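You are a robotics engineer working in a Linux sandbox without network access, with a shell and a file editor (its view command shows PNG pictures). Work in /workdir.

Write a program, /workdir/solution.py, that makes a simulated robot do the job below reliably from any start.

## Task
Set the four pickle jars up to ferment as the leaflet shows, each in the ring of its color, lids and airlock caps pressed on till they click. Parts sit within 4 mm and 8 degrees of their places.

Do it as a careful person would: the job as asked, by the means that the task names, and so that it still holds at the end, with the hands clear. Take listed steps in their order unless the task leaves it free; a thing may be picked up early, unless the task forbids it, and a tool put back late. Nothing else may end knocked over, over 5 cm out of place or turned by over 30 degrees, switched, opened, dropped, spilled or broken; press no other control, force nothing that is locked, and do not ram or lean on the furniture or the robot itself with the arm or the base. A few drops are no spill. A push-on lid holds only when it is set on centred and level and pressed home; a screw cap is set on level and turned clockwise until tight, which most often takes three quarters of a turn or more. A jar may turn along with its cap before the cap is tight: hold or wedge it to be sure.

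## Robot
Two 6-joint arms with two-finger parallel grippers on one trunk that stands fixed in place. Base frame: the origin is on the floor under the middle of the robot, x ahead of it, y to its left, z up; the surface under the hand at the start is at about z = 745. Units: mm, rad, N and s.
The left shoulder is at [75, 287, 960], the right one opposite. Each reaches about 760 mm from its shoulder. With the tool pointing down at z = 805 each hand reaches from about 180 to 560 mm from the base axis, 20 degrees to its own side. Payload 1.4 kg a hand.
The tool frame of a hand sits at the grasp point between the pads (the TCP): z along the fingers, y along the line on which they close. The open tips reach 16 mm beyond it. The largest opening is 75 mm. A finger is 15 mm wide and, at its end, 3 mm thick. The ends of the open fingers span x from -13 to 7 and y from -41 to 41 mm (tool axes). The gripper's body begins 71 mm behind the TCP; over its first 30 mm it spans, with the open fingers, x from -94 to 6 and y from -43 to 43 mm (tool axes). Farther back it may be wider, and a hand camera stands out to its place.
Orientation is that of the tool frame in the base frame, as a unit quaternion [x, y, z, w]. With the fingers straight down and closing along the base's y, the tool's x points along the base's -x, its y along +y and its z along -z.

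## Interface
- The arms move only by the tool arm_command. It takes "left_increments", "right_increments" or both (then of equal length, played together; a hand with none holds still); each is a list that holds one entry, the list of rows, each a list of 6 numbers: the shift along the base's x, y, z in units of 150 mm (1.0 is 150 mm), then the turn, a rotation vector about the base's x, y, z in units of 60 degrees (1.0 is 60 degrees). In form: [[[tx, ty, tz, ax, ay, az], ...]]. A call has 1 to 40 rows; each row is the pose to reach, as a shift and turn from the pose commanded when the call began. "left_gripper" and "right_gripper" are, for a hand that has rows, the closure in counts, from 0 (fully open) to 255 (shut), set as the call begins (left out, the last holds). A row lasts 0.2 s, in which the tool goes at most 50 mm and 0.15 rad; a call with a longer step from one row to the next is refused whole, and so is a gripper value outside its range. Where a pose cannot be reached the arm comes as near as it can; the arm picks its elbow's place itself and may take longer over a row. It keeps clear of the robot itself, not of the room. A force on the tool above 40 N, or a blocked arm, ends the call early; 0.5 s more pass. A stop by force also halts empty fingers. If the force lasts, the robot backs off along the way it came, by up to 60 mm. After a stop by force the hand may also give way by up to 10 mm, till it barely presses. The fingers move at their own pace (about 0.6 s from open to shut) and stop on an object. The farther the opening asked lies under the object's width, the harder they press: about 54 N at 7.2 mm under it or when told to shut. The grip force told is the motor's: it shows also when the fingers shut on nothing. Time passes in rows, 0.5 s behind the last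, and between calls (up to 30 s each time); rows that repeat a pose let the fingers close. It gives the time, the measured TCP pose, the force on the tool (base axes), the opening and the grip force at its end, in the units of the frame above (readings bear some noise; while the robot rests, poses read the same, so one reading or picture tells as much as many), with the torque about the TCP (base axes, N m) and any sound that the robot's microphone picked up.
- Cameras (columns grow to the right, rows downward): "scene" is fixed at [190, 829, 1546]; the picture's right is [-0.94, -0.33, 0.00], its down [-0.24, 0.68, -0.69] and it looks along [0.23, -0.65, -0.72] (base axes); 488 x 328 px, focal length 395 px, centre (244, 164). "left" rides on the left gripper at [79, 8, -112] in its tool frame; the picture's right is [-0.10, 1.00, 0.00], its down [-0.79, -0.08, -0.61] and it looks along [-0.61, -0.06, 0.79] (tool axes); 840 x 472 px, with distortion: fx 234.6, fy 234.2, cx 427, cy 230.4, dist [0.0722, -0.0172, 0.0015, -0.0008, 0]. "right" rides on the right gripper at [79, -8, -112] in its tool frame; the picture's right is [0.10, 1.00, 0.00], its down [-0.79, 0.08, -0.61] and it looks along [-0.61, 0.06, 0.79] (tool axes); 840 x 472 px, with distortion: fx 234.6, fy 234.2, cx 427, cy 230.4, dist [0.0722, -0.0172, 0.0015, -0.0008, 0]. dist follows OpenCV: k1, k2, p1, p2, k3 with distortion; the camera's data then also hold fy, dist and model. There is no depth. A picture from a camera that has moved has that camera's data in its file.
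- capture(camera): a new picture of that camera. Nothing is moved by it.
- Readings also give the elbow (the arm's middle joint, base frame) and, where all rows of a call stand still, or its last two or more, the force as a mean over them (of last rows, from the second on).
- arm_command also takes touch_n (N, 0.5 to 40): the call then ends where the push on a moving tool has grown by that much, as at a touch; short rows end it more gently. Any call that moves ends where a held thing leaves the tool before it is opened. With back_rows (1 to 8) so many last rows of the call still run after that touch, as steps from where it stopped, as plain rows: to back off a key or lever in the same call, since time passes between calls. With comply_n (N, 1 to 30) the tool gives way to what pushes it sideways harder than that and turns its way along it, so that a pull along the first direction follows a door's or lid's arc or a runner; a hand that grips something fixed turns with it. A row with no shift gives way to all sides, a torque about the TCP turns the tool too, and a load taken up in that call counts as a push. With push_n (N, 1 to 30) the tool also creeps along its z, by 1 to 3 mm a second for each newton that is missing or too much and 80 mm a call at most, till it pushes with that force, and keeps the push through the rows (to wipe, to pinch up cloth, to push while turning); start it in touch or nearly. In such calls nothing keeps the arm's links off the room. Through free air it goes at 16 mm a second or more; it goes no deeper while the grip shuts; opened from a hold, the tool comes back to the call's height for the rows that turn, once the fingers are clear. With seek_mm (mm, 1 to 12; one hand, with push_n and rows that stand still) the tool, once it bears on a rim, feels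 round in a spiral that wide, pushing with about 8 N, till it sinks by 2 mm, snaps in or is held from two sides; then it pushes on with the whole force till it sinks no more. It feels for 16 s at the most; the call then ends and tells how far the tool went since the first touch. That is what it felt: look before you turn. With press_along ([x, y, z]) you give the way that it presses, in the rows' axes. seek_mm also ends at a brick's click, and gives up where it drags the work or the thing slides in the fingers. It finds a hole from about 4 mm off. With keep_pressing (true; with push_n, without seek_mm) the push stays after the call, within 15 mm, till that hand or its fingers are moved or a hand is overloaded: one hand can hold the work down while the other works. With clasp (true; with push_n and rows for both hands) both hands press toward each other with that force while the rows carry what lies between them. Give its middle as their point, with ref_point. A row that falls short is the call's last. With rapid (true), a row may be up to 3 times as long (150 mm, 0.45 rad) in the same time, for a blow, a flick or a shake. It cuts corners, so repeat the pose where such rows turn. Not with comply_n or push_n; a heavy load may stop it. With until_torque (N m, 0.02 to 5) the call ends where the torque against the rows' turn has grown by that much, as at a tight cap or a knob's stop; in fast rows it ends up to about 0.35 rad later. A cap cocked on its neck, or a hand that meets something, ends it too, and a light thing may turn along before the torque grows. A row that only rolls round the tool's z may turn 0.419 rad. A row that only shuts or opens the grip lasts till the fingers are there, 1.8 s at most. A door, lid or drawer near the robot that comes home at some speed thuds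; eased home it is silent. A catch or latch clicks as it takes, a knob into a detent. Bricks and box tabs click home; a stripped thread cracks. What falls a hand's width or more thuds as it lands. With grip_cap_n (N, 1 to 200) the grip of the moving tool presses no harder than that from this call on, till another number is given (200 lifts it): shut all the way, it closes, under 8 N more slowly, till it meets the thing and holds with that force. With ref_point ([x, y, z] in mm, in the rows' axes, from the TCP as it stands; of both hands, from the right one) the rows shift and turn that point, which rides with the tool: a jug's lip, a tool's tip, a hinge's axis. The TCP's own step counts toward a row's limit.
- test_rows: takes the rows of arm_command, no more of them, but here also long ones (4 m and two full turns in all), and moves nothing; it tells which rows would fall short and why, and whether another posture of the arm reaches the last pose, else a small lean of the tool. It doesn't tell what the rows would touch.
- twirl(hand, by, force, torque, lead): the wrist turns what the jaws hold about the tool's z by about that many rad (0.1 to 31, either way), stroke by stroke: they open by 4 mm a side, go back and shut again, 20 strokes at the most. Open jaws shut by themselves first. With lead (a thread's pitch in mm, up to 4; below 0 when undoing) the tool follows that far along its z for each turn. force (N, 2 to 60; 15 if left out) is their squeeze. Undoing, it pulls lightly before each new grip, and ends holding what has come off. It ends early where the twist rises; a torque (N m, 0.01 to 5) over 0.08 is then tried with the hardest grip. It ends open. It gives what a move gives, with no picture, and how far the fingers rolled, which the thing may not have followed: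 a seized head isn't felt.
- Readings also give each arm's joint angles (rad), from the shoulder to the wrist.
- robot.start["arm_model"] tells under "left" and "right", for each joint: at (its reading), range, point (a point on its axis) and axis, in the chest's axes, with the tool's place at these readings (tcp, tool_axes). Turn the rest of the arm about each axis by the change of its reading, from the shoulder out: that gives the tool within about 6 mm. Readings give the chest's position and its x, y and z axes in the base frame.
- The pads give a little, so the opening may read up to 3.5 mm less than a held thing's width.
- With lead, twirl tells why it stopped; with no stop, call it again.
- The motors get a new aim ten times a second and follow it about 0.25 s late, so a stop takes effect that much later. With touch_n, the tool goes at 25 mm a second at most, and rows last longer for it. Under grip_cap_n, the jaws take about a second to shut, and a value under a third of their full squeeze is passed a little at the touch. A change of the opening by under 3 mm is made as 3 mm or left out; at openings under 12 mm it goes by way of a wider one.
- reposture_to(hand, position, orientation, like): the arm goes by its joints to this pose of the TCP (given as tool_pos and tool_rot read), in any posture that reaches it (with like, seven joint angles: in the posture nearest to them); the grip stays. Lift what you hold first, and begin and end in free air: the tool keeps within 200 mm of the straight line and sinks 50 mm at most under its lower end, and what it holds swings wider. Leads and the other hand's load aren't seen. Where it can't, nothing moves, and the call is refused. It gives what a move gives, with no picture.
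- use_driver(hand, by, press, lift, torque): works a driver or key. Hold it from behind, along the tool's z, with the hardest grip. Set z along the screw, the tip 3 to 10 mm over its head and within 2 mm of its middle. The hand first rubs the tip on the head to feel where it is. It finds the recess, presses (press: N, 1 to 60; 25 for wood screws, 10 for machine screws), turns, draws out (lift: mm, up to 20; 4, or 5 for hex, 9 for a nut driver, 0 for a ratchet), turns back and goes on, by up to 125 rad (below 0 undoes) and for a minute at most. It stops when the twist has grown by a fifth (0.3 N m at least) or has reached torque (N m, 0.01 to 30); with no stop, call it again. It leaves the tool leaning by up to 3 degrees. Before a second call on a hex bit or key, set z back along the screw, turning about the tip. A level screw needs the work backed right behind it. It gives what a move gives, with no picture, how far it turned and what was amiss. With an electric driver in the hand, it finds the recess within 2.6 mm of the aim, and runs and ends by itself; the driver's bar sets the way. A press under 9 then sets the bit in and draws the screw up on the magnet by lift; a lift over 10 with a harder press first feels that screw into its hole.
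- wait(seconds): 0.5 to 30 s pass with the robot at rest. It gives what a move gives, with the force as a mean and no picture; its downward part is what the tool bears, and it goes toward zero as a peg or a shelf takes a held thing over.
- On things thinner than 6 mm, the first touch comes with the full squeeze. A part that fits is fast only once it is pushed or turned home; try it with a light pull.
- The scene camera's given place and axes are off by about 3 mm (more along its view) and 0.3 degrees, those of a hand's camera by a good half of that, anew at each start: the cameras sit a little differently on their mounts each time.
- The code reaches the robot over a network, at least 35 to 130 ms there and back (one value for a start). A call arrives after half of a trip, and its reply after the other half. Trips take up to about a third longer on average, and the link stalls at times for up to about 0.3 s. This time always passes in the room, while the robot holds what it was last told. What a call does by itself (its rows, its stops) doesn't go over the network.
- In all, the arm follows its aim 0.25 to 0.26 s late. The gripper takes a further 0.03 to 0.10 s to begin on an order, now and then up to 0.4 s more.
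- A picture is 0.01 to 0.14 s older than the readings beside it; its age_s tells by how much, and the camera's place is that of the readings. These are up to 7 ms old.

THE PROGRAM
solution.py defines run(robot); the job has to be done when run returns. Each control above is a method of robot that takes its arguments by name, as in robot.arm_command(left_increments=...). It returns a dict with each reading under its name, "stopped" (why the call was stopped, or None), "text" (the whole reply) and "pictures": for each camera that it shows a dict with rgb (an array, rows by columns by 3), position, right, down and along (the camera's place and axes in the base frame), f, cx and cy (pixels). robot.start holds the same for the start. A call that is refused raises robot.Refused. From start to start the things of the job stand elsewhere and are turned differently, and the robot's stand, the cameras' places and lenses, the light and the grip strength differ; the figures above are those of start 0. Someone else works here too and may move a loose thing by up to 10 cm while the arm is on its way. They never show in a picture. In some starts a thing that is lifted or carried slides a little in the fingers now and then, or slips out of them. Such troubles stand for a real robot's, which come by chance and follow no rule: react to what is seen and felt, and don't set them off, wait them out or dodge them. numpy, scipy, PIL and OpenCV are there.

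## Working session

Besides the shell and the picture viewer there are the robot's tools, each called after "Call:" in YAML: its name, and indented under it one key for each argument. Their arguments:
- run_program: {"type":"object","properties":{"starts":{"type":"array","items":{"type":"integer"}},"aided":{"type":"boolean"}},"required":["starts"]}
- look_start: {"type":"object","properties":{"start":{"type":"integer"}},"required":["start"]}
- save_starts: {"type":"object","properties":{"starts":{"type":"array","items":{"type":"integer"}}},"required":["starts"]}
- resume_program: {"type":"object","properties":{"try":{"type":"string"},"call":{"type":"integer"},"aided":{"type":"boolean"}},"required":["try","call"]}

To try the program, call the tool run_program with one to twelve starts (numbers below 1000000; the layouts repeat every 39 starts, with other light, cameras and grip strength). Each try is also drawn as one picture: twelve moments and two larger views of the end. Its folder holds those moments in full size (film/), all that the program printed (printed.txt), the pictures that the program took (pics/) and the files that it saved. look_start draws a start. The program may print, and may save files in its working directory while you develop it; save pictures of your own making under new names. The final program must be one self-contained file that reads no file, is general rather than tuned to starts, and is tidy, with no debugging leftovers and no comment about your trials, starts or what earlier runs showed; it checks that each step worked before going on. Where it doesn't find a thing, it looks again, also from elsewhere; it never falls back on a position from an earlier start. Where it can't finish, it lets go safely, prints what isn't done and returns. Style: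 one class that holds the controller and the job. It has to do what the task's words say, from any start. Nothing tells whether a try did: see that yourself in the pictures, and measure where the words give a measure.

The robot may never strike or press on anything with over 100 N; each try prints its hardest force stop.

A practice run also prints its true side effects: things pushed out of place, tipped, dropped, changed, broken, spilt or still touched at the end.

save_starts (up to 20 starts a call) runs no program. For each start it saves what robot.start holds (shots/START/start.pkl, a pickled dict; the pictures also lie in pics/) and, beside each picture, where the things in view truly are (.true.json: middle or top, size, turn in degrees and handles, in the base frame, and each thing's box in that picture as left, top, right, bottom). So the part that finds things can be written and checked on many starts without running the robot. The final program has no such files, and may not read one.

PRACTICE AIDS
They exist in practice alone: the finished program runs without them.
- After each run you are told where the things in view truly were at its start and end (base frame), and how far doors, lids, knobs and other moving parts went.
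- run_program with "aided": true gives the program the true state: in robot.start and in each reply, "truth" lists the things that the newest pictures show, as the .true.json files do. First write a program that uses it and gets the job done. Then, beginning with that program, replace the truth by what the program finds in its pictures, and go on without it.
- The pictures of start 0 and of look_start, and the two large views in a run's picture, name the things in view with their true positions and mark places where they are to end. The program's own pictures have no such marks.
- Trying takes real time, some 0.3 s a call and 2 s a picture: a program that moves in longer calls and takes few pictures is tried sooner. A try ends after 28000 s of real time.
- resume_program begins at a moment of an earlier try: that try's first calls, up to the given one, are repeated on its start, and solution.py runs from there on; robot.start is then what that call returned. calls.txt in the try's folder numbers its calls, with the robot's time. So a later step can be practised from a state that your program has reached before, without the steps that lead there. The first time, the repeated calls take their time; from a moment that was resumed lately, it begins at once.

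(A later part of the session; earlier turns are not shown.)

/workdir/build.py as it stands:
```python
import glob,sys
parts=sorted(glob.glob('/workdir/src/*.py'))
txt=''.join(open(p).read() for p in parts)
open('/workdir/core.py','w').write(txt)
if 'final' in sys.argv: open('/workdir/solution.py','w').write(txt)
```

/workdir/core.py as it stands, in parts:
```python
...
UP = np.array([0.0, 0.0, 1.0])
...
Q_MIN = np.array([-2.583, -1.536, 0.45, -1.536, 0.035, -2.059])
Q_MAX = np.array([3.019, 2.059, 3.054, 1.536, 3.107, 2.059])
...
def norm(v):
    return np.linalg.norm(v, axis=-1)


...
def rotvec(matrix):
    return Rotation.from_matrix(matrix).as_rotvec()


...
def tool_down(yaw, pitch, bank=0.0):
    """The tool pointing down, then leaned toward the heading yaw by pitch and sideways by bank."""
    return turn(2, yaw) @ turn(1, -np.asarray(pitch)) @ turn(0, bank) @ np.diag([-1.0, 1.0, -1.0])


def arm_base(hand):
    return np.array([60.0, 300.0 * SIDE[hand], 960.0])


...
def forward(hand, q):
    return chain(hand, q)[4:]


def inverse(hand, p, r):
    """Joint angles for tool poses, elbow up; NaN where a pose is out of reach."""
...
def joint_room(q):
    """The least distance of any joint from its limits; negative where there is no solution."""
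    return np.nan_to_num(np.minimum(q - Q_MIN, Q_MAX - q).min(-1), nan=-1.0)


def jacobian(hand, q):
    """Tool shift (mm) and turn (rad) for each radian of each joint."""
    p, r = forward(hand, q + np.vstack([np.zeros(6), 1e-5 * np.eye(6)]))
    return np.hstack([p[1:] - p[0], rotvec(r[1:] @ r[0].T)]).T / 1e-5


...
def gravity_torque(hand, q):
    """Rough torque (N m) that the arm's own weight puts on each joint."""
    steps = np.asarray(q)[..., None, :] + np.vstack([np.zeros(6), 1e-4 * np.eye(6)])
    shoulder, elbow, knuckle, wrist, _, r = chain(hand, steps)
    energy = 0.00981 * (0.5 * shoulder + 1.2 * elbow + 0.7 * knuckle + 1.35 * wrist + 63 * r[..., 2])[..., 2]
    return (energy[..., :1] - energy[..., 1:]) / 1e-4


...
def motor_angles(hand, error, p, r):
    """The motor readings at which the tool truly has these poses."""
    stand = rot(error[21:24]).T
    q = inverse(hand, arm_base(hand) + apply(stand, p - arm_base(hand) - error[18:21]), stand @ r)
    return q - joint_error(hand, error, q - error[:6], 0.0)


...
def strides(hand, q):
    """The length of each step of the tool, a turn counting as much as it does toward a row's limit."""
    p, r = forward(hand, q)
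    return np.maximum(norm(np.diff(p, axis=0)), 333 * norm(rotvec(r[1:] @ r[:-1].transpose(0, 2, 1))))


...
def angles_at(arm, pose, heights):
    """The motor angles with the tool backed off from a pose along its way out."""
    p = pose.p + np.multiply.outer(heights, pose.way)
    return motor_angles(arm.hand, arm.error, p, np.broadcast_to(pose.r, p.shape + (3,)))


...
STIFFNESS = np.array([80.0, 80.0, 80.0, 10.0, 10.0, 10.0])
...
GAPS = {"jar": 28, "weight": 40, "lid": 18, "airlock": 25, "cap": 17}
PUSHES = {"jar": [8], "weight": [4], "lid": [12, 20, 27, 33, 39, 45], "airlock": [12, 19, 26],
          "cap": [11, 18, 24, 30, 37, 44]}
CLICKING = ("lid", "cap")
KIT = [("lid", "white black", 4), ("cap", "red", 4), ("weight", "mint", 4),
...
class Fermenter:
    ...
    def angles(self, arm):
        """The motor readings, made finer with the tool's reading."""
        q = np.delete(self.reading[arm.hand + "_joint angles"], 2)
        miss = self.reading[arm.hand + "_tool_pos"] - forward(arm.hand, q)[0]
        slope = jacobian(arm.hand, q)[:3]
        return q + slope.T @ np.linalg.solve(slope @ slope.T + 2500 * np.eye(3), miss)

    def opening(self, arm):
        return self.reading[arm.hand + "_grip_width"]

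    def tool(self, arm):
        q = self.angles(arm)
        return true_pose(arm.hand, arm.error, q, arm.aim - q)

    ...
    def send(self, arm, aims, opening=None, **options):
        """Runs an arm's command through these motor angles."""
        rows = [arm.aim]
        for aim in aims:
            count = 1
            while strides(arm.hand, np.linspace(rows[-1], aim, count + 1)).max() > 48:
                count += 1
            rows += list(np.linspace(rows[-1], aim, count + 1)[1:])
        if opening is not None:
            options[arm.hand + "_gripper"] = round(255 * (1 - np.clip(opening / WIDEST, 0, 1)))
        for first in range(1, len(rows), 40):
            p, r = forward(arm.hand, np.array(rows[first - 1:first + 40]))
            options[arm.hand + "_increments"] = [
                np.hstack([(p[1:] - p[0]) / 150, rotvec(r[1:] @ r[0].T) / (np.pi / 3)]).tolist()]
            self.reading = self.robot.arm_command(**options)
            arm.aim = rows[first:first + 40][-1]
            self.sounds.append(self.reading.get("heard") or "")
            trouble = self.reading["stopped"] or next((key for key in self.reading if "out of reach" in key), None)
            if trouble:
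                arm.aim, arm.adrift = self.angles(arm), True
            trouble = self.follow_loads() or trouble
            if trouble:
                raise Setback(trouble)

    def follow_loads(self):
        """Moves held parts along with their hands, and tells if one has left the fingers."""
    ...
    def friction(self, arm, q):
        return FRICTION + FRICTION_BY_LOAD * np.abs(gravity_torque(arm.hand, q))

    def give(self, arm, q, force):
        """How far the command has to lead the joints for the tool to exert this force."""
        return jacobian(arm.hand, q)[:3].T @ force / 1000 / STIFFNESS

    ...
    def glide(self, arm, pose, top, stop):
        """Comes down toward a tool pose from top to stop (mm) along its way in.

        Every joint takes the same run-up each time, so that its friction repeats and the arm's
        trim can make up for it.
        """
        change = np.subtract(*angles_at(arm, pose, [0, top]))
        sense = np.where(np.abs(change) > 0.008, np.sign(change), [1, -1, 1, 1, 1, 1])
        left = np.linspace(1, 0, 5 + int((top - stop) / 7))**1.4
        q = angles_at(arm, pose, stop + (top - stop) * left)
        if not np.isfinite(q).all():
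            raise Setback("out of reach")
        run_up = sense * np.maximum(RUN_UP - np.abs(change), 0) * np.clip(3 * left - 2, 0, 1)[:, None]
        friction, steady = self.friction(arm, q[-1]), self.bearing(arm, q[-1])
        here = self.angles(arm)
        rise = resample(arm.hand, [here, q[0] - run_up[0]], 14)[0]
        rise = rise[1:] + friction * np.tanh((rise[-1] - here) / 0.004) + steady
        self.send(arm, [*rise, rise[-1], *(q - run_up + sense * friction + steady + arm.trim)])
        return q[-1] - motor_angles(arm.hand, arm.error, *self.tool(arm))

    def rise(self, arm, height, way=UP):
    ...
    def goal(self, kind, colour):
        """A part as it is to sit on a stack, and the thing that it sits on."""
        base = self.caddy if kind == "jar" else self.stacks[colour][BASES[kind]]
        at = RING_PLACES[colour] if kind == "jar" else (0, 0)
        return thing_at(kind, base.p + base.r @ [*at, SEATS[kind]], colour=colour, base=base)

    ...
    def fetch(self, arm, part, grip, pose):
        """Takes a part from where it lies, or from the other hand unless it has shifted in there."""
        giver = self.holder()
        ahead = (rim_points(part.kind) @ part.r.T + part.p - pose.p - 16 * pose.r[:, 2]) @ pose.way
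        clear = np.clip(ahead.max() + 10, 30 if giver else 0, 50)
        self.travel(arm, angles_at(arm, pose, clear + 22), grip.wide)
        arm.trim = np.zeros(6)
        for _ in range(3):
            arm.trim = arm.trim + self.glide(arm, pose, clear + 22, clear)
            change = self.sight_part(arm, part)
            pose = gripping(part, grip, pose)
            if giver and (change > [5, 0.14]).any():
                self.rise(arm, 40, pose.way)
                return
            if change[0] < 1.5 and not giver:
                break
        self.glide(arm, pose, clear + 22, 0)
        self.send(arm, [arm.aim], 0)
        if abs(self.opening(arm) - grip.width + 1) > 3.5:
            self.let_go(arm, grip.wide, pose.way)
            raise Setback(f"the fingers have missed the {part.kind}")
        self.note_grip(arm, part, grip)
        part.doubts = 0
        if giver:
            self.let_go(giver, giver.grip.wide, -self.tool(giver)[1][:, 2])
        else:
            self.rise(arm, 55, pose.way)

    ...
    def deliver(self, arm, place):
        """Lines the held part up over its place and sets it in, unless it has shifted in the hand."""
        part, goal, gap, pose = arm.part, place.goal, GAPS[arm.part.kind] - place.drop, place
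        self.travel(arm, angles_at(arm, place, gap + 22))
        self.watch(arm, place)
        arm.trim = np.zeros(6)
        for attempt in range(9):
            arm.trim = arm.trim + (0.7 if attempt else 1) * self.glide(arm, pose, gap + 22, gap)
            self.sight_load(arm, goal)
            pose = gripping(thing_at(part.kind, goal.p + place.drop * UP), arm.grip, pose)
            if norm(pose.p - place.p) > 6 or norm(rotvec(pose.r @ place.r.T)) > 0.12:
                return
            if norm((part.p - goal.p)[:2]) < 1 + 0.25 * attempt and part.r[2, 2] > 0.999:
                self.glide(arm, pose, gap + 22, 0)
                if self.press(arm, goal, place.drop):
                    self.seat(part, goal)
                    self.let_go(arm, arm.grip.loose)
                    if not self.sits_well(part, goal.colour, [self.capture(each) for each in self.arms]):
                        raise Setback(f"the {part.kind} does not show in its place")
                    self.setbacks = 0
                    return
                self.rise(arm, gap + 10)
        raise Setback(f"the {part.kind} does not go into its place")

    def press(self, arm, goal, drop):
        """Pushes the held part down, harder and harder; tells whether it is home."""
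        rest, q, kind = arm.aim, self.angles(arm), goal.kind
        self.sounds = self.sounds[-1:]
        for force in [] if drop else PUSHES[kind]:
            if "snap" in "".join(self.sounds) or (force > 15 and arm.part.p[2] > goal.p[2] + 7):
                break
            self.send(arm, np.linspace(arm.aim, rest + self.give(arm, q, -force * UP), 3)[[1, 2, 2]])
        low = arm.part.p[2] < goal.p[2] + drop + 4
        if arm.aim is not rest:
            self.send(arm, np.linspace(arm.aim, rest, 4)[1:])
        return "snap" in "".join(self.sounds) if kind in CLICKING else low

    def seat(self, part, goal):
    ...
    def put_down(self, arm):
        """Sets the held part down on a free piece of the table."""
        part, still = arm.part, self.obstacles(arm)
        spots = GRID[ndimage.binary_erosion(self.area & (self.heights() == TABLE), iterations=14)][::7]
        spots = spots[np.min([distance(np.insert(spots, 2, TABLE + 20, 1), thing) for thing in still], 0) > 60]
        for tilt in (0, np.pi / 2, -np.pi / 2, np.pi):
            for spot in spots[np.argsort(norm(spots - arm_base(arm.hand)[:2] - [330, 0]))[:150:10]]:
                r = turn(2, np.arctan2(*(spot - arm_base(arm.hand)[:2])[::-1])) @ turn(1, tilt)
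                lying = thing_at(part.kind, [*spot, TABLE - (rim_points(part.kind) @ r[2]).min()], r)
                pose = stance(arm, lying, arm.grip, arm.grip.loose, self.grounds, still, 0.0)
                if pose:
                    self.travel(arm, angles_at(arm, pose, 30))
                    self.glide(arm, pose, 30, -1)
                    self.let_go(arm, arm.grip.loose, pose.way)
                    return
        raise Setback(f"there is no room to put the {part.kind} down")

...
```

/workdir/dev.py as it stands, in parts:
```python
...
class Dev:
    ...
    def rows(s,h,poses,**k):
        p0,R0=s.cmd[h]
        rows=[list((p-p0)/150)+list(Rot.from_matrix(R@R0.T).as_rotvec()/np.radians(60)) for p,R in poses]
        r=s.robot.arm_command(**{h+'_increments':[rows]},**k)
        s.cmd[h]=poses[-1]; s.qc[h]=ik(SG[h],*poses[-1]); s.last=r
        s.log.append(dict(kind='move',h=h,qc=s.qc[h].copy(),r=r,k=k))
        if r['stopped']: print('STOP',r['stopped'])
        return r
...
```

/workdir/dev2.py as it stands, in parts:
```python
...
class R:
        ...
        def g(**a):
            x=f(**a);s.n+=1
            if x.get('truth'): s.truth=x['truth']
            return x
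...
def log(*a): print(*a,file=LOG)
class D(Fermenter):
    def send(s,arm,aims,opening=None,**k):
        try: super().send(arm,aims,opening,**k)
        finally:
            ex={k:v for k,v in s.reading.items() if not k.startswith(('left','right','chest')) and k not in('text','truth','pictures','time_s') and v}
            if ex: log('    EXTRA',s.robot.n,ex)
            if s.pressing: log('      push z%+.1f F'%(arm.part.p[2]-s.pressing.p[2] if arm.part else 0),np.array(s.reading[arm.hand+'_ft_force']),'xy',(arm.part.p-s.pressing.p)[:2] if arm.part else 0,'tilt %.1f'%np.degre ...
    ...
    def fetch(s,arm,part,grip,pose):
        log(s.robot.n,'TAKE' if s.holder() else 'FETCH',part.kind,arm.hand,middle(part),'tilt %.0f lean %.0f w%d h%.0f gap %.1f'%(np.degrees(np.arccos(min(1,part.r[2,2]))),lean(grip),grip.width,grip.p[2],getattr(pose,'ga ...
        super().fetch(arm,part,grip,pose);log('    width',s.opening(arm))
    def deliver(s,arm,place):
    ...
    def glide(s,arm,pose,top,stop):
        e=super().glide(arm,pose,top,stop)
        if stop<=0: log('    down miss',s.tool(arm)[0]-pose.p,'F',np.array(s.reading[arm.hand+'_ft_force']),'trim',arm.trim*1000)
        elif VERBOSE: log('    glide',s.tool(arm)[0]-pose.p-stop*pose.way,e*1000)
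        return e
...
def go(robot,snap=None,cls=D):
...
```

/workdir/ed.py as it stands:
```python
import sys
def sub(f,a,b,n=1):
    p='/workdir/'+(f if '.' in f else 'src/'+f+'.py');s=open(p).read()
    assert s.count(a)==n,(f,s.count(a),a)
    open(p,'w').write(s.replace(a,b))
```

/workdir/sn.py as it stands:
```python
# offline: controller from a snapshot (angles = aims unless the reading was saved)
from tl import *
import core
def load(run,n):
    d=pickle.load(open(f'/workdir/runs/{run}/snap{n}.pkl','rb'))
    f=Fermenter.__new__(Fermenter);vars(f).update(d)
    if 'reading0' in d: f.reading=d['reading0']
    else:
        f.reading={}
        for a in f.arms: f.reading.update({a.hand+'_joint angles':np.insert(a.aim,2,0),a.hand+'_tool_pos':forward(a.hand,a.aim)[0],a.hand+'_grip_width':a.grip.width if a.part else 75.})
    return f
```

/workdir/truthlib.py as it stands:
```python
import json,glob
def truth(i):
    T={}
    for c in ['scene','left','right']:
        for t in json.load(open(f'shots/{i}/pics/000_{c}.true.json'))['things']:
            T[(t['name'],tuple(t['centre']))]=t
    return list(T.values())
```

```bash
cd /workdir; grep -v "^    glide\|^WORLD\|sits" runs/021_start25/log.txt | cut -c1-200 | head -150
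```

```text
223 DELIVER lid green left lean 13 drop 0 gap 6.0
    load 228 [-1.2 -0.3 -0.5] 0.6deg goal [-0.6 -0.3  0. ] off [ 0.1  0.7 17.5] tilt 0.4 [72, 57]
    down miss [ 0.4 -0.3  1.7] F [11.4 -5.1  0.6] trim [ 2.8 -3.3  6.  -4.4  2.   0.6]
      push z+0.1 F [ 3.9 -0.5 10.5] xy [ 0.7 -0.6] tilt 0.7
    EXTRA 231 {'heard': 'snap'}
      push z-2.3 F [ 4.  -1.  16.1] xy [-0.5 -0.6] tilt 0.7
      push z-0.2 F [ 0.1  1.3 -2.1] xy [ 0.3 -0.3] tilt 0.8
    pressed True
236 FETCH lid right [ 505.3 -239.8  767.5] tilt 0 lean 21 w25 h32 gap 14.0 t=461 cpu=2
    sight 239 [ 0.  1. -0.] 0.2deg [73]
    down miss [-0.4  0.4 -0.4] F [ 0.8 -0.1  3.1] trim [ 2.6 -5.4 -0.8  1.8  2.   1.3]
    width 24.8
242 DELIVER lid orange right lean 21 drop 0 gap 6.5
    load 248 [-0.4  0.5  0.1] 0.8deg goal [-1.1 -0.6  0.1] off [ 0.  -0.5 14.9] tilt 1.1 [64, 55]
    down miss [0.5 1.1 5.2] F [11.2  6.6  1. ] trim [ 1.7 -1.3 -8.8  3.9  0.5 -1.1]
      push z+0.6 F [2.9 0.8 7.9] xy [-0.8  0.8] tilt 0.3
      push z-1.7 F [ 2.6  1.7 14.9] xy [-3.   0.1] tilt 0.4
    EXTRA 252 {'heard': 'snap'}
      push z-5.9 F [ 2.7  1.2 20.6] xy [-4.9 -0.7] tilt 0.8
      push z+0.4 F [ 1.8  1.4 -1.8] xy [0.8 0.5] tilt 0.6
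    pressed True
257 FETCH lid right [ 368.9 -243.6  767.6] tilt 0 lean 21 w25 h32 gap 14.0 t=497 cpu=4
    sight 260 [0.4 0.7 0. ] 0.0deg [75]
    down miss [-0.1 -0.  -0.2] F [ 1.2 -0.8  3.1] trim [ 0.7 -3.5 -1.2 -0.9  0.7  0.2]
    width 24.6
263 DELIVER lid purple right lean 21 drop 0 gap 6.4
    load 269 [ 0.6 -0.3 -1.9] 0.9deg goal [-0.1 -1.5  0.8] off [ 0.7  0.3 13.5] tilt 0.8 [68, 54]
    down miss [-0.2  0.2  4.6] F [8.7 9.2 1.4] trim [ 2.1 -3.9  0.8 -2.   3.  -4.3]
      push z-1.8 F [6.6 6.  9.8] xy [-2.  -0.2] tilt 0.4
    EXTRA 272 {'heard': 'snap'}
      push z-4.7 F [ 3.9  3.7 14.4] xy [-3.8 -1.2] tilt 0.5
      push z-2.0 F [-4.8 -6.5 -6.2] xy [-0.5 -0.4] tilt 0.8
    pressed True
277 FETCH lid right [ 572.5 -142.7  764.1] tilt 13 lean 29 w25 h32 gap 14.0 t=533 cpu=6
    sight 280 [-0.   1.   0.1] 0.3deg [78]
    down miss [0.8 0.2 4.2] F [ 0.4 -0.9  3.1] trim [  1.7 -11.3  -6.8   3.1   1.2  -0.8]
    width 23.1
283 DELIVER lid yellow right lean 30 drop 0 gap 10.5
    load 288 [ 1.3  1.5 -0.7] 0.3deg goal [ 0.2 -0.1  0.3] off [ 0.1 -0.2 15.1] tilt 0.7 [71, 57]
    down miss [0.2 0.6 1.1] F [ 1.5 -1.1  4.4] trim [ 2.5 -3.8  1.4 -7.7  2.5 -0.6]
    EXTRA 290 {'heard': 'snap'}
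      push z-2.5 F [ 0.2  0.  15.4] xy [-1.9  0.3] tilt 0.2
      push z-0.4 F [-1.7 -2.5  5.1] xy [0.  0.6] tilt 0.3
    pressed True
295 FETCH airlock right [ 348.9 -328.6  784.9] tilt 0 lean 37 w30 h44 gap 14.0 t=565 cpu=8
    sight 298 [ 1.5  0.2 -0.1] 0.5deg [46]
    sight 300 [ 0.3  0.4 -0.1] 0.5deg [46]
    down miss [-1.1 -0.  -1.4] F [ 0.1 -1.1  4.8] trim [ 1.5 -4.1 -0.5 -1.4  2.5  1.4]
    width 29.0
303 DELIVER airlock green right lean 37 drop 0 gap 11.7
    load 308 [-0.  -1.  -0.8] 0.9deg goal [-0.1 -0.6  0. ] off [-0.3 -1.7 20.9] tilt 0.5 [55, 65]
    load 311 [-0.2  0.2  1.4] 0.4deg goal [-0.1  0.4  0. ] off [-0.  -0.1 25.8] tilt 0.4 [58, 65]
    down miss [0.6 0.4 2.4] F [12.1 10.6  1.8] trim [ 1.1 -2.9 -5.7  0.1  0.2 -0.7]
      push z-0.3 F [6.8 6.8 9.8] xy [-1.6  1. ] tilt 0.5
    EXTRA 314 {'stopped': 'stopped in row 3 (right hand): the arm was blocked; the commanded pose is now the measured one', 'stops so far': 1, 'stopped in row 3 (right hand)': 'the arm was blocked; th
      push z+0.9 F [-0.8  0.5  1.6] xy [-0.4  1.5] tilt 0.8
!! Setback: stopped in row 3 (right hand): the arm was blocked; the commanded pose is now the measured one
314 SURVEY 
    EXTRA 315 {'stops so far': 1}
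    EXTRA 316 {'stops so far': 1}
    EXTRA 317 {'stops so far': 1}
    EXTRA 318 {'stops so far': 1}
    EXTRA 320 {'stops so far': 1}
    EXTRA 322 {'stops so far': 1}
    EXTRA 324 {'stops so far': 1}
    EXTRA 326 {'stops so far': 1}
    EXTRA 328 {'stops so far': 1}
    EXTRA 330 {'stops so far': 1}
    EXTRA 332 {'stops so far': 1}
    EXTRA 334 {'stops so far': 1}
    EXTRA 336 {'stops so far': 1}
    EXTRA 338 {'stops so far': 1}
    EXTRA 340 {'stops so far': 1}
    EXTRA 342 {'stops so far': 1}
342 DELIVER airlock orange right lean 36 drop 0 gap 11.4
    EXTRA 343 {'stops so far': 1}
    EXTRA 344 {'stops so far': 1}
    EXTRA 345 {'stops so far': 1}
    load 347 [-0.7 -0.1 -1.4] 1.7deg goal [-1.3  0.6 -0.1] off [-0.2 -2.3 20.2] tilt 2.3 [53, 67]
    EXTRA 348 {'stops so far': 1}
    load 350 [0.1 0.2 0.5] 1.0deg goal [-0.   0.1 -0. ] off [-0.6  0.7 26.7] tilt 1.0 [54, 65]
    EXTRA 351 {'stops so far': 1}
    down miss [-0.1  0.8  0.9] F [0.7 0.5 4.3] trim [ 1.4 -7.1  4.9 -7.8  1.1 -1.9]
    EXTRA 352 {'stops so far': 1}
      push z-2.7 F [ 0.3 -1.9 15.9] xy [-1.9  1.1] tilt 0.1
    EXTRA 353 {'stops so far': 1}
      push z-7.0 F [ 0.  -0.3 21.7] xy [-5.8 -1.2] tilt 1.0
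    EXTRA 354 {'stopped': 'stopped in row 3 (right hand): the arm was blocked; the commanded pose is now the measured one', 'stops so far': 2, 'stopped in row 3 (right hand)': 'the arm was blocked; th
      push z-0.6 F [ 0.1 -0.6  3.3] xy [-0.9  1.4] tilt 0.3
!! Setback: stopped in row 3 (right hand): the arm was blocked; the commanded pose is now the measured one
354 SURVEY 
    EXTRA 355 {'stops so far': 2}
    EXTRA 356 {'stops so far': 2}
    EXTRA 357 {'stops so far': 2}
    EXTRA 358 {'stops so far': 2}
    EXTRA 360 {'stops so far': 2}
    EXTRA 362 {'stops so far': 2}
    EXTRA 364 {'stops so far': 2}
    EXTRA 366 {'stops so far': 2}
    EXTRA 368 {'stops so far': 2}
    EXTRA 370 {'stops so far': 2}
    EXTRA 372 {'stops so far': 2}
    EXTRA 374 {'stops so far': 2}
    EXTRA 376 {'stops so far': 2}
    EXTRA 378 {'stops so far': 2}
    EXTRA 380 {'stops so far': 2}
    EXTRA 382 {'stops so far': 2}
!! Setback: left hand out of reach, approached as far as the arm can
382 SURVEY 
    EXTRA 383 {'stops so far': 2}
    EXTRA 384 {'stops so far': 2}
    EXTRA 386 {'stops so far': 2}
    EXTRA 388 {'stops so far': 2}
    EXTRA 390 {'stops so far': 2}
    EXTRA 392 {'stops so far': 2}
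    EXTRA 394 {'stops so far': 2}
    EXTRA 396 {'stops so far': 2}
    EXTRA 398 {'stops so far': 2}
    EXTRA 400 {'stops so far': 2}
    EXTRA 402 {'stops so far': 2}
    EXTRA 404 {'stops so far': 2}
    EXTRA 406 {'stops so far': 2}
406 DELIVER airlock orange right lean 37 drop 0 gap 12.0
    EXTRA 407 {'stops so far': 2}
    EXTRA 408 {'stops so far': 2}
    EXTRA 409 {'stops so far': 2}
    load 411 [0.6 0.  0. ] 0.4deg goal [-0.9 -0.4 -0.1] off [ 0.2 -0.7 22.5] tilt 0.8 [55, 70]
    EXTRA 412 {'stops so far': 2}
    down miss [0.8 0.6 0.9] F [ 1.9 -0.9  5.6] trim [ 2.  -5.3  2.2 -7.1  3.1 -2.9]
    EXTRA 413 {'stops so far': 2}
      push z-2.5 F [ 2.3  1.5 18.4] xy [-0.9  0.2] tilt 0.3
    EXTRA 414 {'stops so far': 2}
      push z-7.0 F [-0.3 -1.1 22.8] xy [-5.4 -1.6] tilt 1.2
    EXTRA 415 {'stopped': 'stopped in row 3 (right hand): the arm was blocked; the commanded pose is now the measured one', 'stops so far': 3, 'stopped in row 3 (right hand)': 'the arm was blocked; th
      push z-1.5 F [-1.2  0.6  4.7] xy [-0.9  0.7] tilt 0.1
!! Setback: stopped in row 3 (right hand): the arm was blocked; the commanded pose is now the measured one
415 SURVEY 
    EXTRA 416 {'stops so far': 3}
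    EXTRA 417 {'stops so far': 3}
    EXTRA 418 {'stops so far': 3}
    EXTRA 419 {'stops so far': 3}
    EXTRA 421 {'stops so far': 3}
    EXTRA 423 {'stops so far': 3}
    EXTRA 425 {'stops so far': 3}
    EXTRA 427 {'stops so far': 3}
    EXTRA 429 {'stops so far': 3}
    EXTRA 431 {'stops so far': 3}
    EXTRA 433 {'stops so far': 3}
    EXTRA 435 {'stops so far': 3}
    EXTRA 437 {'stops so far': 3}
```

```bash
cd /workdir && python3 - <<'EOF'
from ed import sub
sub('dev2.py',"k not in('text','truth','pictures','time_s') and v}","k not in('text','truth','pictures','time_s','stops so far') and not k.startswith('stopped in') and v}")
EOF
grep -v "stops so far': .}\|^    glide\|^WORLD\|sits" runs/021_start25/log.txt | cut -c1-150 | tail -n +95 | head -60
cat > t35.py <<'EOF'
from sn import *
import glob
for n in (314,354,382,415):
    f=load('021_start25',n)
    for a in f.arms:
        q=f.angles(a);print(n,a.hand,q,forward(a.hand,q)[0])
        if a.part and n!=382:
            for F in (12,19,26):
                d=f.give(a,q,-F*UP);p0,r0=forward(a.hand,q);p,r=forward(a.hand,q+d);print('   ',F,d,p-p0,'%.1f'%norm(p-p0),'%.3f'%norm(rotvec(r@r0.T)))
f=load('021_start25',257);a=f.arms[1];q=f.angles(a)
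for F in (27,):
    d=f.give(a,q,-F*UP);p0,r0=forward(a.hand,q);p,r=forward(a.hand,q+d);print('lid   ',F,d,p-p0,'%.1f'%norm(p-p0),'%.3f'%norm(rotvec(r@r0.T)))
EOF
OMP_NUM_THREADS=1 python3 t35.py
```

```text
      push z-3.9 F [ 4.7  3.2 15.5] xy [-4.4 -0.4] tilt 0.4
    EXTRA 505 {'stopped': 'stopped in row 3 (right hand): the arm was blocked; the commanded pose is now the measured one', 'stops so far': 5, 'stoppe
      push z-0.4 F [1.5 1.5 1.8] xy [-1.4  0.9] tilt 0.5
!! Setback: stopped in row 3 (right hand): the arm was blocked; the commanded pose is now the measured one
505 SURVEY 
531 DELIVER airlock orange right lean 36 drop 0 gap 12.1
    load 536 [ 0.2  0.5 -0.1] 1.6deg goal [-1.1 -1.  -0.1] off [-0.6  0.4 21.4] tilt 2.2 [54, 70]
    down miss [0.3 0.1 0.9] F [ 1.6 -1.1  3.4] trim [ 1.7 -5.2 -2.3 -1.2  4.7  0.5]
      push z-2.6 F [ 2.1  1.6 17.6] xy [-1.6  0.2] tilt 0.4
      push z-7.3 F [-1.8 -2.4 21.8] xy [-5.9 -1.8] tilt 1.3
    EXTRA 540 {'stopped': 'stopped in row 3 (right hand): the arm was blocked; the commanded pose is now the measured one', 'stops so far': 6, 'stoppe
      push z-1.2 F [ 0.  -0.8  4.7] xy [-1.   0.3] tilt 0.1
!! Setback: stopped in row 3 (right hand): the arm was blocked; the commanded pose is now the measured one
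543 PUT DOWN
    down miss [ 2.9 -4.9 -2.2] F [-2.6  0.7 13.4] trim [ 1.7 -5.2 -2.3 -1.2  4.7  0.5]
!! Not done in the green ring: airlock, cap
!! Not done in the orange ring: airlock, cap
!! Not done in the purple ring: airlock, cap
!! Not done in the yellow ring: airlock, cap
!! END [3, 3, 3, 3] calls 549 t 1045 cpu 32
314 left [ 0.09 -0.03  2.57 -0.55  1.44 -0.09] [457.81 247.3  918.5 ]
314 right [ 0.76  0.88  0.95  0.65  1.59 -0.02] [488.71 104.4  906.6 ]
    12 [ 0.    0.09  0.05  0.14 -0.    0.  ] [-38.7  -35.96 -75.88] 92.5 0.276
    19 [ 0.    0.14  0.09  0.22 -0.01  0.  ] [ -64.93  -60.44 -112.03] 142.9 0.437
    26 [ 0.    0.19  0.12  0.29 -0.01  0.  ] [ -92.95  -86.64 -141.81] 190.4 0.598
354 left [ 0.3   0.17  2.34 -0.52  1.43 -0.08] [493.2 145.6 922.1]
354 right [0.63 0.59 1.46 0.43 1.63 0.  ] [488.29   3.4  904.5 ]
    12 [ 0.    0.08  0.05  0.14 -0.01  0.  ] [-44.6  -30.86 -65.17] 84.8 0.266
    19 [ 0.    0.12  0.09  0.22 -0.01  0.  ] [-74.06 -51.4  -95.4 ] 131.3 0.421
    26 [ 0.    0.16  0.12  0.3  -0.02  0.  ] [-105.15  -73.14 -119.55] 175.2 0.576
382 left [-0.33  0.82  0.7   1.52  1.83  1.29] [501.  451.3 966.6]
382 right [-0.01 -0.06  1.5   1.09  1.56 -0.01] [ 400.2 -301.9 1092.8]
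415 left [ 0.29  0.18  2.35 -0.54  1.41 -0.09] [491.3 147.9 917.3]
415 right [0.63 0.59 1.46 0.43 1.62 0.  ] [488.4   2.9 903.6]
    12 [ 0.    0.08  0.05  0.14 -0.01  0.  ] [-44.53 -30.85 -64.94] 84.6 0.265
    19 [ 0.    0.12  0.09  0.21 -0.01  0.  ] [-73.93 -51.35 -95.07] 130.9 0.420
    26 [ 0.    0.16  0.12  0.29 -0.02  0.  ] [-104.96  -73.03 -119.16] 174.8 0.574
lid    27 [ 0.    0.17  0.1   0.15 -0.    0.  ] [ -58.92  -40.64 -106.76] 128.5 0.420
```

```bash
cd /workdir && cat > t36.py <<'EOF'
from sn import *
for r,lean,z in ((400,13,870),(480,13,870),(520,21,870),(590,37,900),(650,48,870),(650,50,930),(700,60,900)):
    q=inverse('right',arm_base('right')*[1,1,0]+[r,0,z],tool_down(0,np.radians(lean)))
    J=jacobian('right',q)[[0,2,4]][:,1:4]/np.array([1000,1000,1])[:,None];C=J@np.diag(1/STIFFNESS[1:4])@J.T;K=np.linalg.inv(C)
    W=K@[0,-.04,0];W2=np.linalg.solve(C[:2,:2],[0,-.04])
    print(r,lean,z,'room %.2f'%joint_room(q),'vertical 40mm: fixed',W,'pivot',W2,'| pure 20N lead',C@[0,-20,0]*[1000,1000,1],'with Fr=3',C@[3,-20,0]*[1000,1000,1],'tau',J.T@[0,-20,0],'grav',gravity_torque('right',q)[1:4])
EOF
OMP_NUM_THREADS=1 python3 t36.py; python3 - <<'EOF'
from truthlib import truth
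import numpy as np
print([tuple(int(v) for v in truth(i)[0]['centre'][:2]) for i in range(39)]); print(truth(0)[0])
EOF
```

```text
400 13 870 room 0.74 vertical 40mm: fixed [-31.63 -27.23  -9.44] pivot [  4.21 -18.09] | pure 20N lead [-34.17 -52.16   0.18] with Fr=3 [-12.14 -47.04   0.09] tau [7.6  5.03 0.22] grav [9.29 5.19 0.36]
480 13 870 room 0.52 vertical 40mm: fixed [-93.75 -38.55 -24.76] pivot [  3.07 -12.81] | pure 20N lead [-33.22 -70.38   0.2 ] with Fr=3 [-12.41 -65.4    0.12] tau [9.2  5.25 0.22] grav [11.71  5.41  0.36]
520 21 870 room 0.55 vertical 40mm: fixed [-102.59  -39.84  -27.89] pivot [  4.54 -11.7 ] | pure 20N lead [-52.03 -88.55   0.29] with Fr=3 [-31.93 -80.75   0.2 ] tau [10.    5.93  0.9 ] grav [12.12  5.63  0.57]
590 37 900 room 0.47 vertical 40mm: fixed [-140.3   -52.26  -37.92] pivot [ 6.7  -9.51] | pure 20N lead [ -76.46 -137.9     0.45] with Fr=3 [ -60.16 -126.43    0.38] tau [11.4   7.23  2.19] grav [12.68  6.03  0.96]
650 48 870 room 0.41 vertical 40mm: fixed [-101.14  -29.08  -25.25] pivot [ 9.96 -9.45] | pure 20N lead [ -93.85 -183.71    0.56] with Fr=3 [ -80.51 -169.63    0.49] tau [12.6   8.    2.98] grav [13.57  6.23  1.19]
650 50 930 room 0.30 vertical 40mm: fixed [-255.94  -85.73  -63.28] pivot [ 7.79 -7.56] | pure 20N lead [ -80.9  -189.29    0.57] with Fr=3 [ -69.13 -177.16    0.51] tau [12.6   8.15  3.12] grav [13.38  6.29  1.22]
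700 60 900 room 0.23 vertical 40mm: fixed [-194.58  -43.47  -40.37] pivot [11.92 -7.9 ] | pure 20N lead [ -87.29 -232.88    0.65] with Fr=3 [ -78.61 -219.79    0.6 ] tau [13.6   8.76  3.72] grav [14.16  6.45  1.38]
[(441, 40), (418, -28), (490, -50), (392, 1), (464, -108), (335, -9), (388, 66), (538, -24), (392, 47), (501, 21), (397, 66), (477, -81), (420, -7), (453, -35), (507, -49), (434, -6), (490, 100), (411, -40), (463, 120), (490, 50), (516, 68), (479, 51), (536, -25), (501, 49), (386, -10), (440, 50), (492, -89), (506, 0), (398, 24), (465, 73), (478, -45), (411, 48), (485, 8), (585, -54), (542, 37), (490, 50), (482, 2), (411, -111), (512, -83)]
{'name': 'fermenting caddy', 'centre': [441.0, 40.0, 762.0], 'size': [200.0, 200.0, 35.0], 'yaw': 170.0, 'tilt': 0, 'foot_top_z': [745.0, 780.0], 'box': [453, 148, 634, 275]}
```

```bash
cd /workdir && cat > solution.py <<'EOF'
import sys;sys.path.insert(0,'/workdir')
import dev2
from dev2 import *
class E(D):
    def raw(s,arm,rows,**k):
        p,r=forward(arm.hand,np.array([arm.aim]+list(rows)))
        k[arm.hand+'_increments']=[np.hstack([(p[1:]-p[0])/150,rotvec(r[1:]@r[0].T)/(np.pi/3)]).tolist()]
        t=s.reading['time_s'];s.reading=s.robot.arm_command(**k);arm.aim=rows[-1];s.follow_loads()
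        ex={k:v for k,v in s.reading.items() if not k.startswith(('left','right','chest','stop')) and k not in('text','truth','pictures','time_s') and v}
        log('   n',len(rows),'dt %.1f'%(s.reading['time_s']-t),'off',arm.part.p-s.g.p,'F',np.array(s.reading[arm.hand+'_ft_force']),'T',np.array(s.reading[arm.hand+'_wrist_torque'])*10,(s.reading['stopped'] or '')[:60],ex)
        if s.reading['stopped']: arm.aim=s.angles(arm)
        return not s.reading['stopped']
    def back(s,arm,rest):
        while np.abs(arm.aim-rest).max()>1e-6:
            n=1+int(strides(arm.hand,np.array([arm.aim,rest]))[0]/45)
            if not s.raw(arm,np.linspace(arm.aim,rest,n+1)[1:]): break
    def press(s,arm,goal,drop):
        s.g=goal;rest,q=arm.aim,s.angles(arm);L=lambda F:rest+s.give(arm,q,-F*UP)
        log('A single rows')
        for F in range(5,36,5):
            log(F)
            if not s.raw(arm,[L(F)]): break
        s.back(arm,rest)
        log('B two rows')
        for F in range(8,33,8):
            log(F)
            if not s.raw(arm,[L(F-4),L(F)]): break
        s.back(arm,rest)
        log('C one sweep');s.raw(arm,[L(F) for F in range(5,31,5)]);s.back(arm,rest)
        log('C2 hold at 8');s.raw(arm,[L(4)]+[L(8)]*7);s.back(arm,rest)
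        log('D push_n with lead');s.raw(arm,[L(F) for F in (5,10,15,20,20,20,20,20)],push_n=20,press_along=[0,0,-1])
        s.raw(arm,[arm.aim]*2)
        raise KeyboardInterrupt
def run(robot):
    try: dev2.go(robot,snap=('021_start25',303),cls=E)
    except KeyboardInterrupt: pass
EOF
```

```text
(no output)
```

Call:
resume_program:
  try: "021_start25"
  call: 303
  aided: true

```text
start 25: the program ran to its end; ended at 618 s after 25 calls; force stops 0; side effects: pj lock3 is still touched; picture: runs/022_start25/film.png
truly, at the start (base frame, mm): fermenting caddy middle [440.0, 50.0, 762.0], turned -90.0 degrees; cucumber pickle jar middle [530.0, 365.0, 804.0], turned -64.0 degrees; pickling weight middle [389.0, 318.0, 768.0], turned 66.0 degrees; airlock middle [274.0, -402.0, 775.0], turned -16.0 degrees; carrot pickle jar middle [388.0, 430.0, 804.0], turned -29.0 degrees; pickling weight middle [386.0, 229.0, 768.0], turned 5.0 degrees; airlock middle [528.0, -381.0, 775.0], turned -1.0 degrees; cabbage pickle jar middle [512.0, 483.0, 804.0], turned 18.0 degrees; pickling weight middle [297.0, 363.0, 768.0], turned 75.0 degrees; airlock middle [354.0, -329.0, 785.0], turned -163.0 degrees; lemon pickle jar middle [555.0, 279.0, 804.0], turned -99.0 degrees; pickling weight middle [321.0, 288.0, 768.0], turned 177.0 degrees; airlock middle [292.0, -281.0, 785.0], turned 9.0 degrees; fermenting lid middle [577.0, -143.0, 764.0], turned -153.0 degrees; airlock cap middle [306.0, -107.0, 761.0], turned 60.0 degrees; fermenting lid middle [510.0, -240.0, 768.0], turned -90.0 degrees
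truly, at the end (base frame, mm): fermenting caddy middle [440.0, 50.0, 762.0], turned -90.0 degrees; cucumber pickle jar middle [489.0, 100.0, 809.0], turned -134.0 degrees; carrot pickle jar middle [490.0, -1.0, 809.0], turned -79.0 degrees; pickling weight middle [491.0, 0.0, 839.0], turned -24.0 degrees; cabbage pickle jar middle [390.0, 99.0, 809.0], turned -23.0 degrees; pickling weight middle [390.0, 99.0, 839.0], turned 6.0 degrees; airlock middle [489.0, 101.0, 886.0], turned -113.0 degrees; lemon pickle jar middle [390.0, 0.0, 809.0], turned -139.0 degrees; pickling weight middle [488.0, 101.0, 839.0], turned 157.0 degrees; airlock middle [292.0, -281.0, 785.0], turned 9.0 degrees; fermenting lid middle [390.0, 0.0, 861.0], turned -116.0 degrees; airlock cap middle [306.0, -107.0, 761.0], turned 60.0 degrees; fermenting lid middle [490.0, -1.0, 861.0], turned -60.0 degrees; airlock cap middle [355.0, -178.0, 761.0], turned -90.0 degrees; fermenting lid middle [489.0, 100.0, 861.0], turned -94.0 degrees; airlock cap middle [287.0, -196.0, 761.0], turned 3.0 degrees
```

```bash
cd /workdir; cut -c1-260 runs/022_start25/log.txt
```

```text
303 DELIVER airlock green right lean 37 drop 0 gap 11.7
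    glide [ 0.  -2.1 -3.6] [  3.8  -0.5 -10.2   3.    4.1  -0.3]
    load 308 [-0.3 -0.8 -0.5] 1.0deg goal [-0.2 -0.2 -0.1] off [ 0.1 -2.8 20.9] tilt 0.5 [56, 68]
    glide [-0.7  0.9 -0.6] [-1.9 -4.1  6.  -4.2  0.7  3. ]
    load 311 [0.3 0.  0.2] 0.2deg goal [ 0.2 -0.2  0. ] off [-0.6  1.1 24.5] tilt 0.1 [58, 67]
    down miss [0.3 0.6 3.7] F [11.6  9.7  1. ] trim [ 2.5 -3.4 -6.   0.1  4.6  1.8]
A single rows
5
   n 1 dt 0.8 off [-1.   0.7  1.4] F [8.1 7.7 3.7] T [-0.2  0.2  1.1]  {}
10
   n 1 dt 0.7 off [-1.6  1.  -0. ] F [5.  3.7 6.9] T [ 0.9 -0.5  0.7]  {}
15
   n 1 dt 0.8 off [-3.9 -0.3 -2.2] F [1.7 0.3 9.9] T [ 2.1 -1.5  1.1]  {}
20
   n 1 dt 0.7 off [-4.7 -0.6 -4. ] F [ 4.   3.9 16.5] T [ 1.2 -1.5  1.2]  {}
25
   n 1 dt 1.3 off [-0.5  0.4  0.4] F [0.8 2.1 2.8] T [-0.8  0.  -0.4] stopped in row 1 (right hand): the arm was blocked; the comm {}
   n 1 dt 0.8 off [-0.7  0.7  0.4] F [ 4.6  2.4 -1.5] T [ 0.6 -0.4 -0.1]  {}
B two rows
8
   n 2 dt 0.9 off [-1.6  1.1  0.1] F [7.9 7.3 8.3] T [0.4 0.  0.3]  {}
16
   n 2 dt 1.0 off [-4.8  0.  -3.1] F [-3.6 -4.6 10.7] T [ 2.2 -1.3  0.6]  {}
24
   n 2 dt 1.5 off [-0.4  0.6  0.9] F [1.1 0.6 2.7] T [-0.1  0.  -0.2] stopped in row 2 (right hand): the arm was blocked; the comm {}
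   n 1 dt 0.7 off [-1.1  1.   1. ] F [12.5  9.4  1.1] T [-0.5  0.4 -0.1]  {}
C one sweep
   n 6 dt 2.3 off [-0.6  0.8  0.5] F [ 0.4 -1.2  2.3] T [-0.2  0.7 -0.3] stopped in row 6 (right hand): the arm was blocked; the comm {}
   n 1 dt 0.8 off [-1.2  0.7  0. ] F [4.7 2.7 0.7] T [0.3 0.  0. ]  {}
C2 hold at 8
   n 8 dt 2.1 off [-2.3  1.4 -0.3] F [3.1 2.7 8.4] T [0.4 0.8 0.3]  {}
   n 2 dt 1.0 off [-1.2  0.8 -0.1] F [6.5 4.7 2.4] T [-0.1  0.6  0.4]  {}
D push_n with lead
   n 8 dt 2.6 off [-0.8  1.   0.5] F [1.5 1.6 3.4] T [-1.   1.5  0.1] stopped in row 8 (right hand): the arm was blocked; the comm {}
   n 2 dt 1.0 off [-1.2  1.7  0.4] F [1.  0.3 1.7] T [0.2 0.3 0. ]  {}
```

```bash
cd /workdir && python3 - <<'EOF'
from ed import sub
sub('85_act','''        """Pushes the held part down, harder and harder; tells whether it is home."""
        rest, q, kind = arm.aim, self.angles(arm), goal.kind
        self.sounds = self.sounds[-1:]
        for force in [] if drop else PUSHES[kind]:
            if "snap" in "".join(self.sounds) or (force > 15 and arm.part.p[2] > goal.p[2] + 7):
                break
            self.send(arm, np.linspace(arm.aim, rest + self.give(arm, q, -force * UP), 3)[[1, 2, 2]])
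        low = arm.part.p[2] < goal.p[2] + drop + 4
        if arm.aim is not rest:
            self.send(arm, np.linspace(arm.aim, rest, 4)[1:])
        return "snap" in "".join(self.sounds) if kind in CLICKING else low
''','''        """Pushes the held part down in ever harder strokes; tells whether it is home."""
        part = arm.part
        self.sounds = self.sounds[-1:]
        for force in [] if drop else PUSHES[part.kind]:
            if "snap" in "".join(self.sounds) or (force > 15 and part.p[2] > goal.p[2] + 6):
                break
            q = self.angles(arm)
            lead = self.give(arm, q, -force * UP)
            peak = q + lead + self.friction(arm, q) * np.tanh(lead / 0.02)
            self.send(arm, [*np.linspace(arm.aim, peak, 4)[1:], peak, peak, *np.linspace(peak, arm.aim, 3)[1:]])
        return "snap" in "".join(self.sounds) if part.kind in CLICKING else part.p[2] < goal.p[2] + drop + 3.5
''')
sub('70_control','''PUSHES = {"jar": [8], "weight": [4], "lid": [12, 20, 27, 33, 39, 45], "airlock": [12, 19, 26],
          "cap": [11, 18, 24, 30, 37, 44]}
''','''PUSHES = {"jar": [4], "weight": [], "lid": [8, 17, 23, 29, 35], "airlock": [8, 18], "cap": [7, 16, 22, 28, 34]}
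''')
sub('85_act','''                self.glide(arm, pose, gap + 22, 0)
''','''                self.glide(arm, pose, gap + 22, 0 if place.drop else -5)
''')
sub('85_act','''        self.glide(arm, pose, clear + 22, 0)
''','''        self.glide(arm, pose, clear + 22, 0)
        for _ in range(3):
            if (self.tool(arm)[0] - pose.p) @ pose.way > 1.5:
                self.send(arm, [arm.aim + self.shortfall(arm, angles_at(arm, pose, 0))])
''')
sub('70_control','''        return q[-1] - motor_angles(arm.hand, arm.error, *self.tool(arm))
''','''        return self.shortfall(arm, q[-1])

    def shortfall(self, arm, q):
        return q - motor_angles(arm.hand, arm.error, *self.tool(arm))
''')
sub('70_control','''            if trouble:
                arm.aim, arm.adrift = self.angles(arm), True
''','''            for each in self.arms if trouble else []:
                each.aim, each.adrift = self.angles(each), True
''')
sub('70_control','''        for aim in aims:
            count = 1
''','''        for aim in np.clip(aims, Q_MIN + 0.02, Q_MAX - 0.02):
            count = 1
''')
sub('85_act','''                    self.glide(arm, pose, 30, -1)
''','''                    arm.trim = np.zeros(6)
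                    self.glide(arm, pose, 30, -3)
''')
sub('dev2.py',"log('    width',s.opening(arm))","log('    width',s.opening(arm),'grip',arm.grip.p-grip.p if arm.part else None)")
EOF
python3 build.py; cat > solution.py <<'EOF'
import sys;sys.path.insert(0,'/workdir')
import dev2
def run(robot): dev2.go(robot,snap=('021_start25',303))
EOF
```

```text
(no output)
```

Call:
resume_program:
  try: "021_start25"
  call: 303
  aided: true

```text
start 25: the program ran to its end; ended at 947 s after 206 calls; force stops 0; side effects: none; picture: runs/023_start25/film.png
truly, at the start (base frame, mm): fermenting caddy middle [440.0, 50.0, 762.0], turned -90.0 degrees; cucumber pickle jar middle [530.0, 365.0, 804.0], turned -64.0 degrees; pickling weight middle [389.0, 318.0, 768.0], turned 66.0 degrees; airlock middle [274.0, -402.0, 775.0], turned -16.0 degrees; carrot pickle jar middle [388.0, 430.0, 804.0], turned -29.0 degrees; pickling weight middle [386.0, 229.0, 768.0], turned 5.0 degrees; airlock middle [528.0, -381.0, 775.0], turned -1.0 degrees; cabbage pickle jar middle [512.0, 483.0, 804.0], turned 18.0 degrees; pickling weight middle [297.0, 363.0, 768.0], turned 75.0 degrees; airlock middle [354.0, -329.0, 785.0], turned -163.0 degrees; lemon pickle jar middle [555.0, 279.0, 804.0], turned -99.0 degrees; pickling weight middle [321.0, 288.0, 768.0], turned 177.0 degrees; airlock middle [292.0, -281.0, 785.0], turned 9.0 degrees; fermenting lid middle [577.0, -143.0, 764.0], turned -153.0 degrees; airlock cap middle [306.0, -107.0, 761.0], turned 60.0 degrees; fermenting lid middle [510.0, -240.0, 768.0], turned -90.0 degrees
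truly, at the end (base frame, mm): fermenting caddy middle [440.0, 50.0, 762.0], turned -90.0 degrees; cucumber pickle jar middle [490.0, 100.0, 809.0], turned -134.0 degrees; pickling weight middle [389.0, 1.0, 839.0], turned 27.0 degrees; airlock middle [390.0, 99.0, 886.0], turned 103.0 degrees; carrot pickle jar middle [490.0, -1.0, 809.0], turned -78.0 degrees; pickling weight middle [489.0, -1.0, 839.0], turned -24.0 degrees; airlock middle [490.0, -1.0, 886.0], turned 58.0 degrees; cabbage pickle jar middle [390.0, 99.0, 809.0], turned -23.0 degrees; pickling weight middle [390.0, 99.0, 839.0], turned 6.0 degrees; airlock middle [489.0, 100.0, 886.0], turned -112.0 degrees; lemon pickle jar middle [390.0, 1.0, 809.0], turned -139.0 degrees; pickling weight middle [489.0, 101.0, 839.0], turned 157.0 degrees; airlock middle [390.0, 1.0, 886.0], turned 9.0 degrees; fermenting lid middle [390.0, 1.0, 861.0], turned -117.0 degrees; airlock cap middle [489.0, 100.0, 913.0], turned 101.0 degrees; fermenting lid middle [490.0, -1.0, 861.0], turned -60.0 degrees
END [5, 5, 5, 5] calls 509 t 947 cpu 17
```

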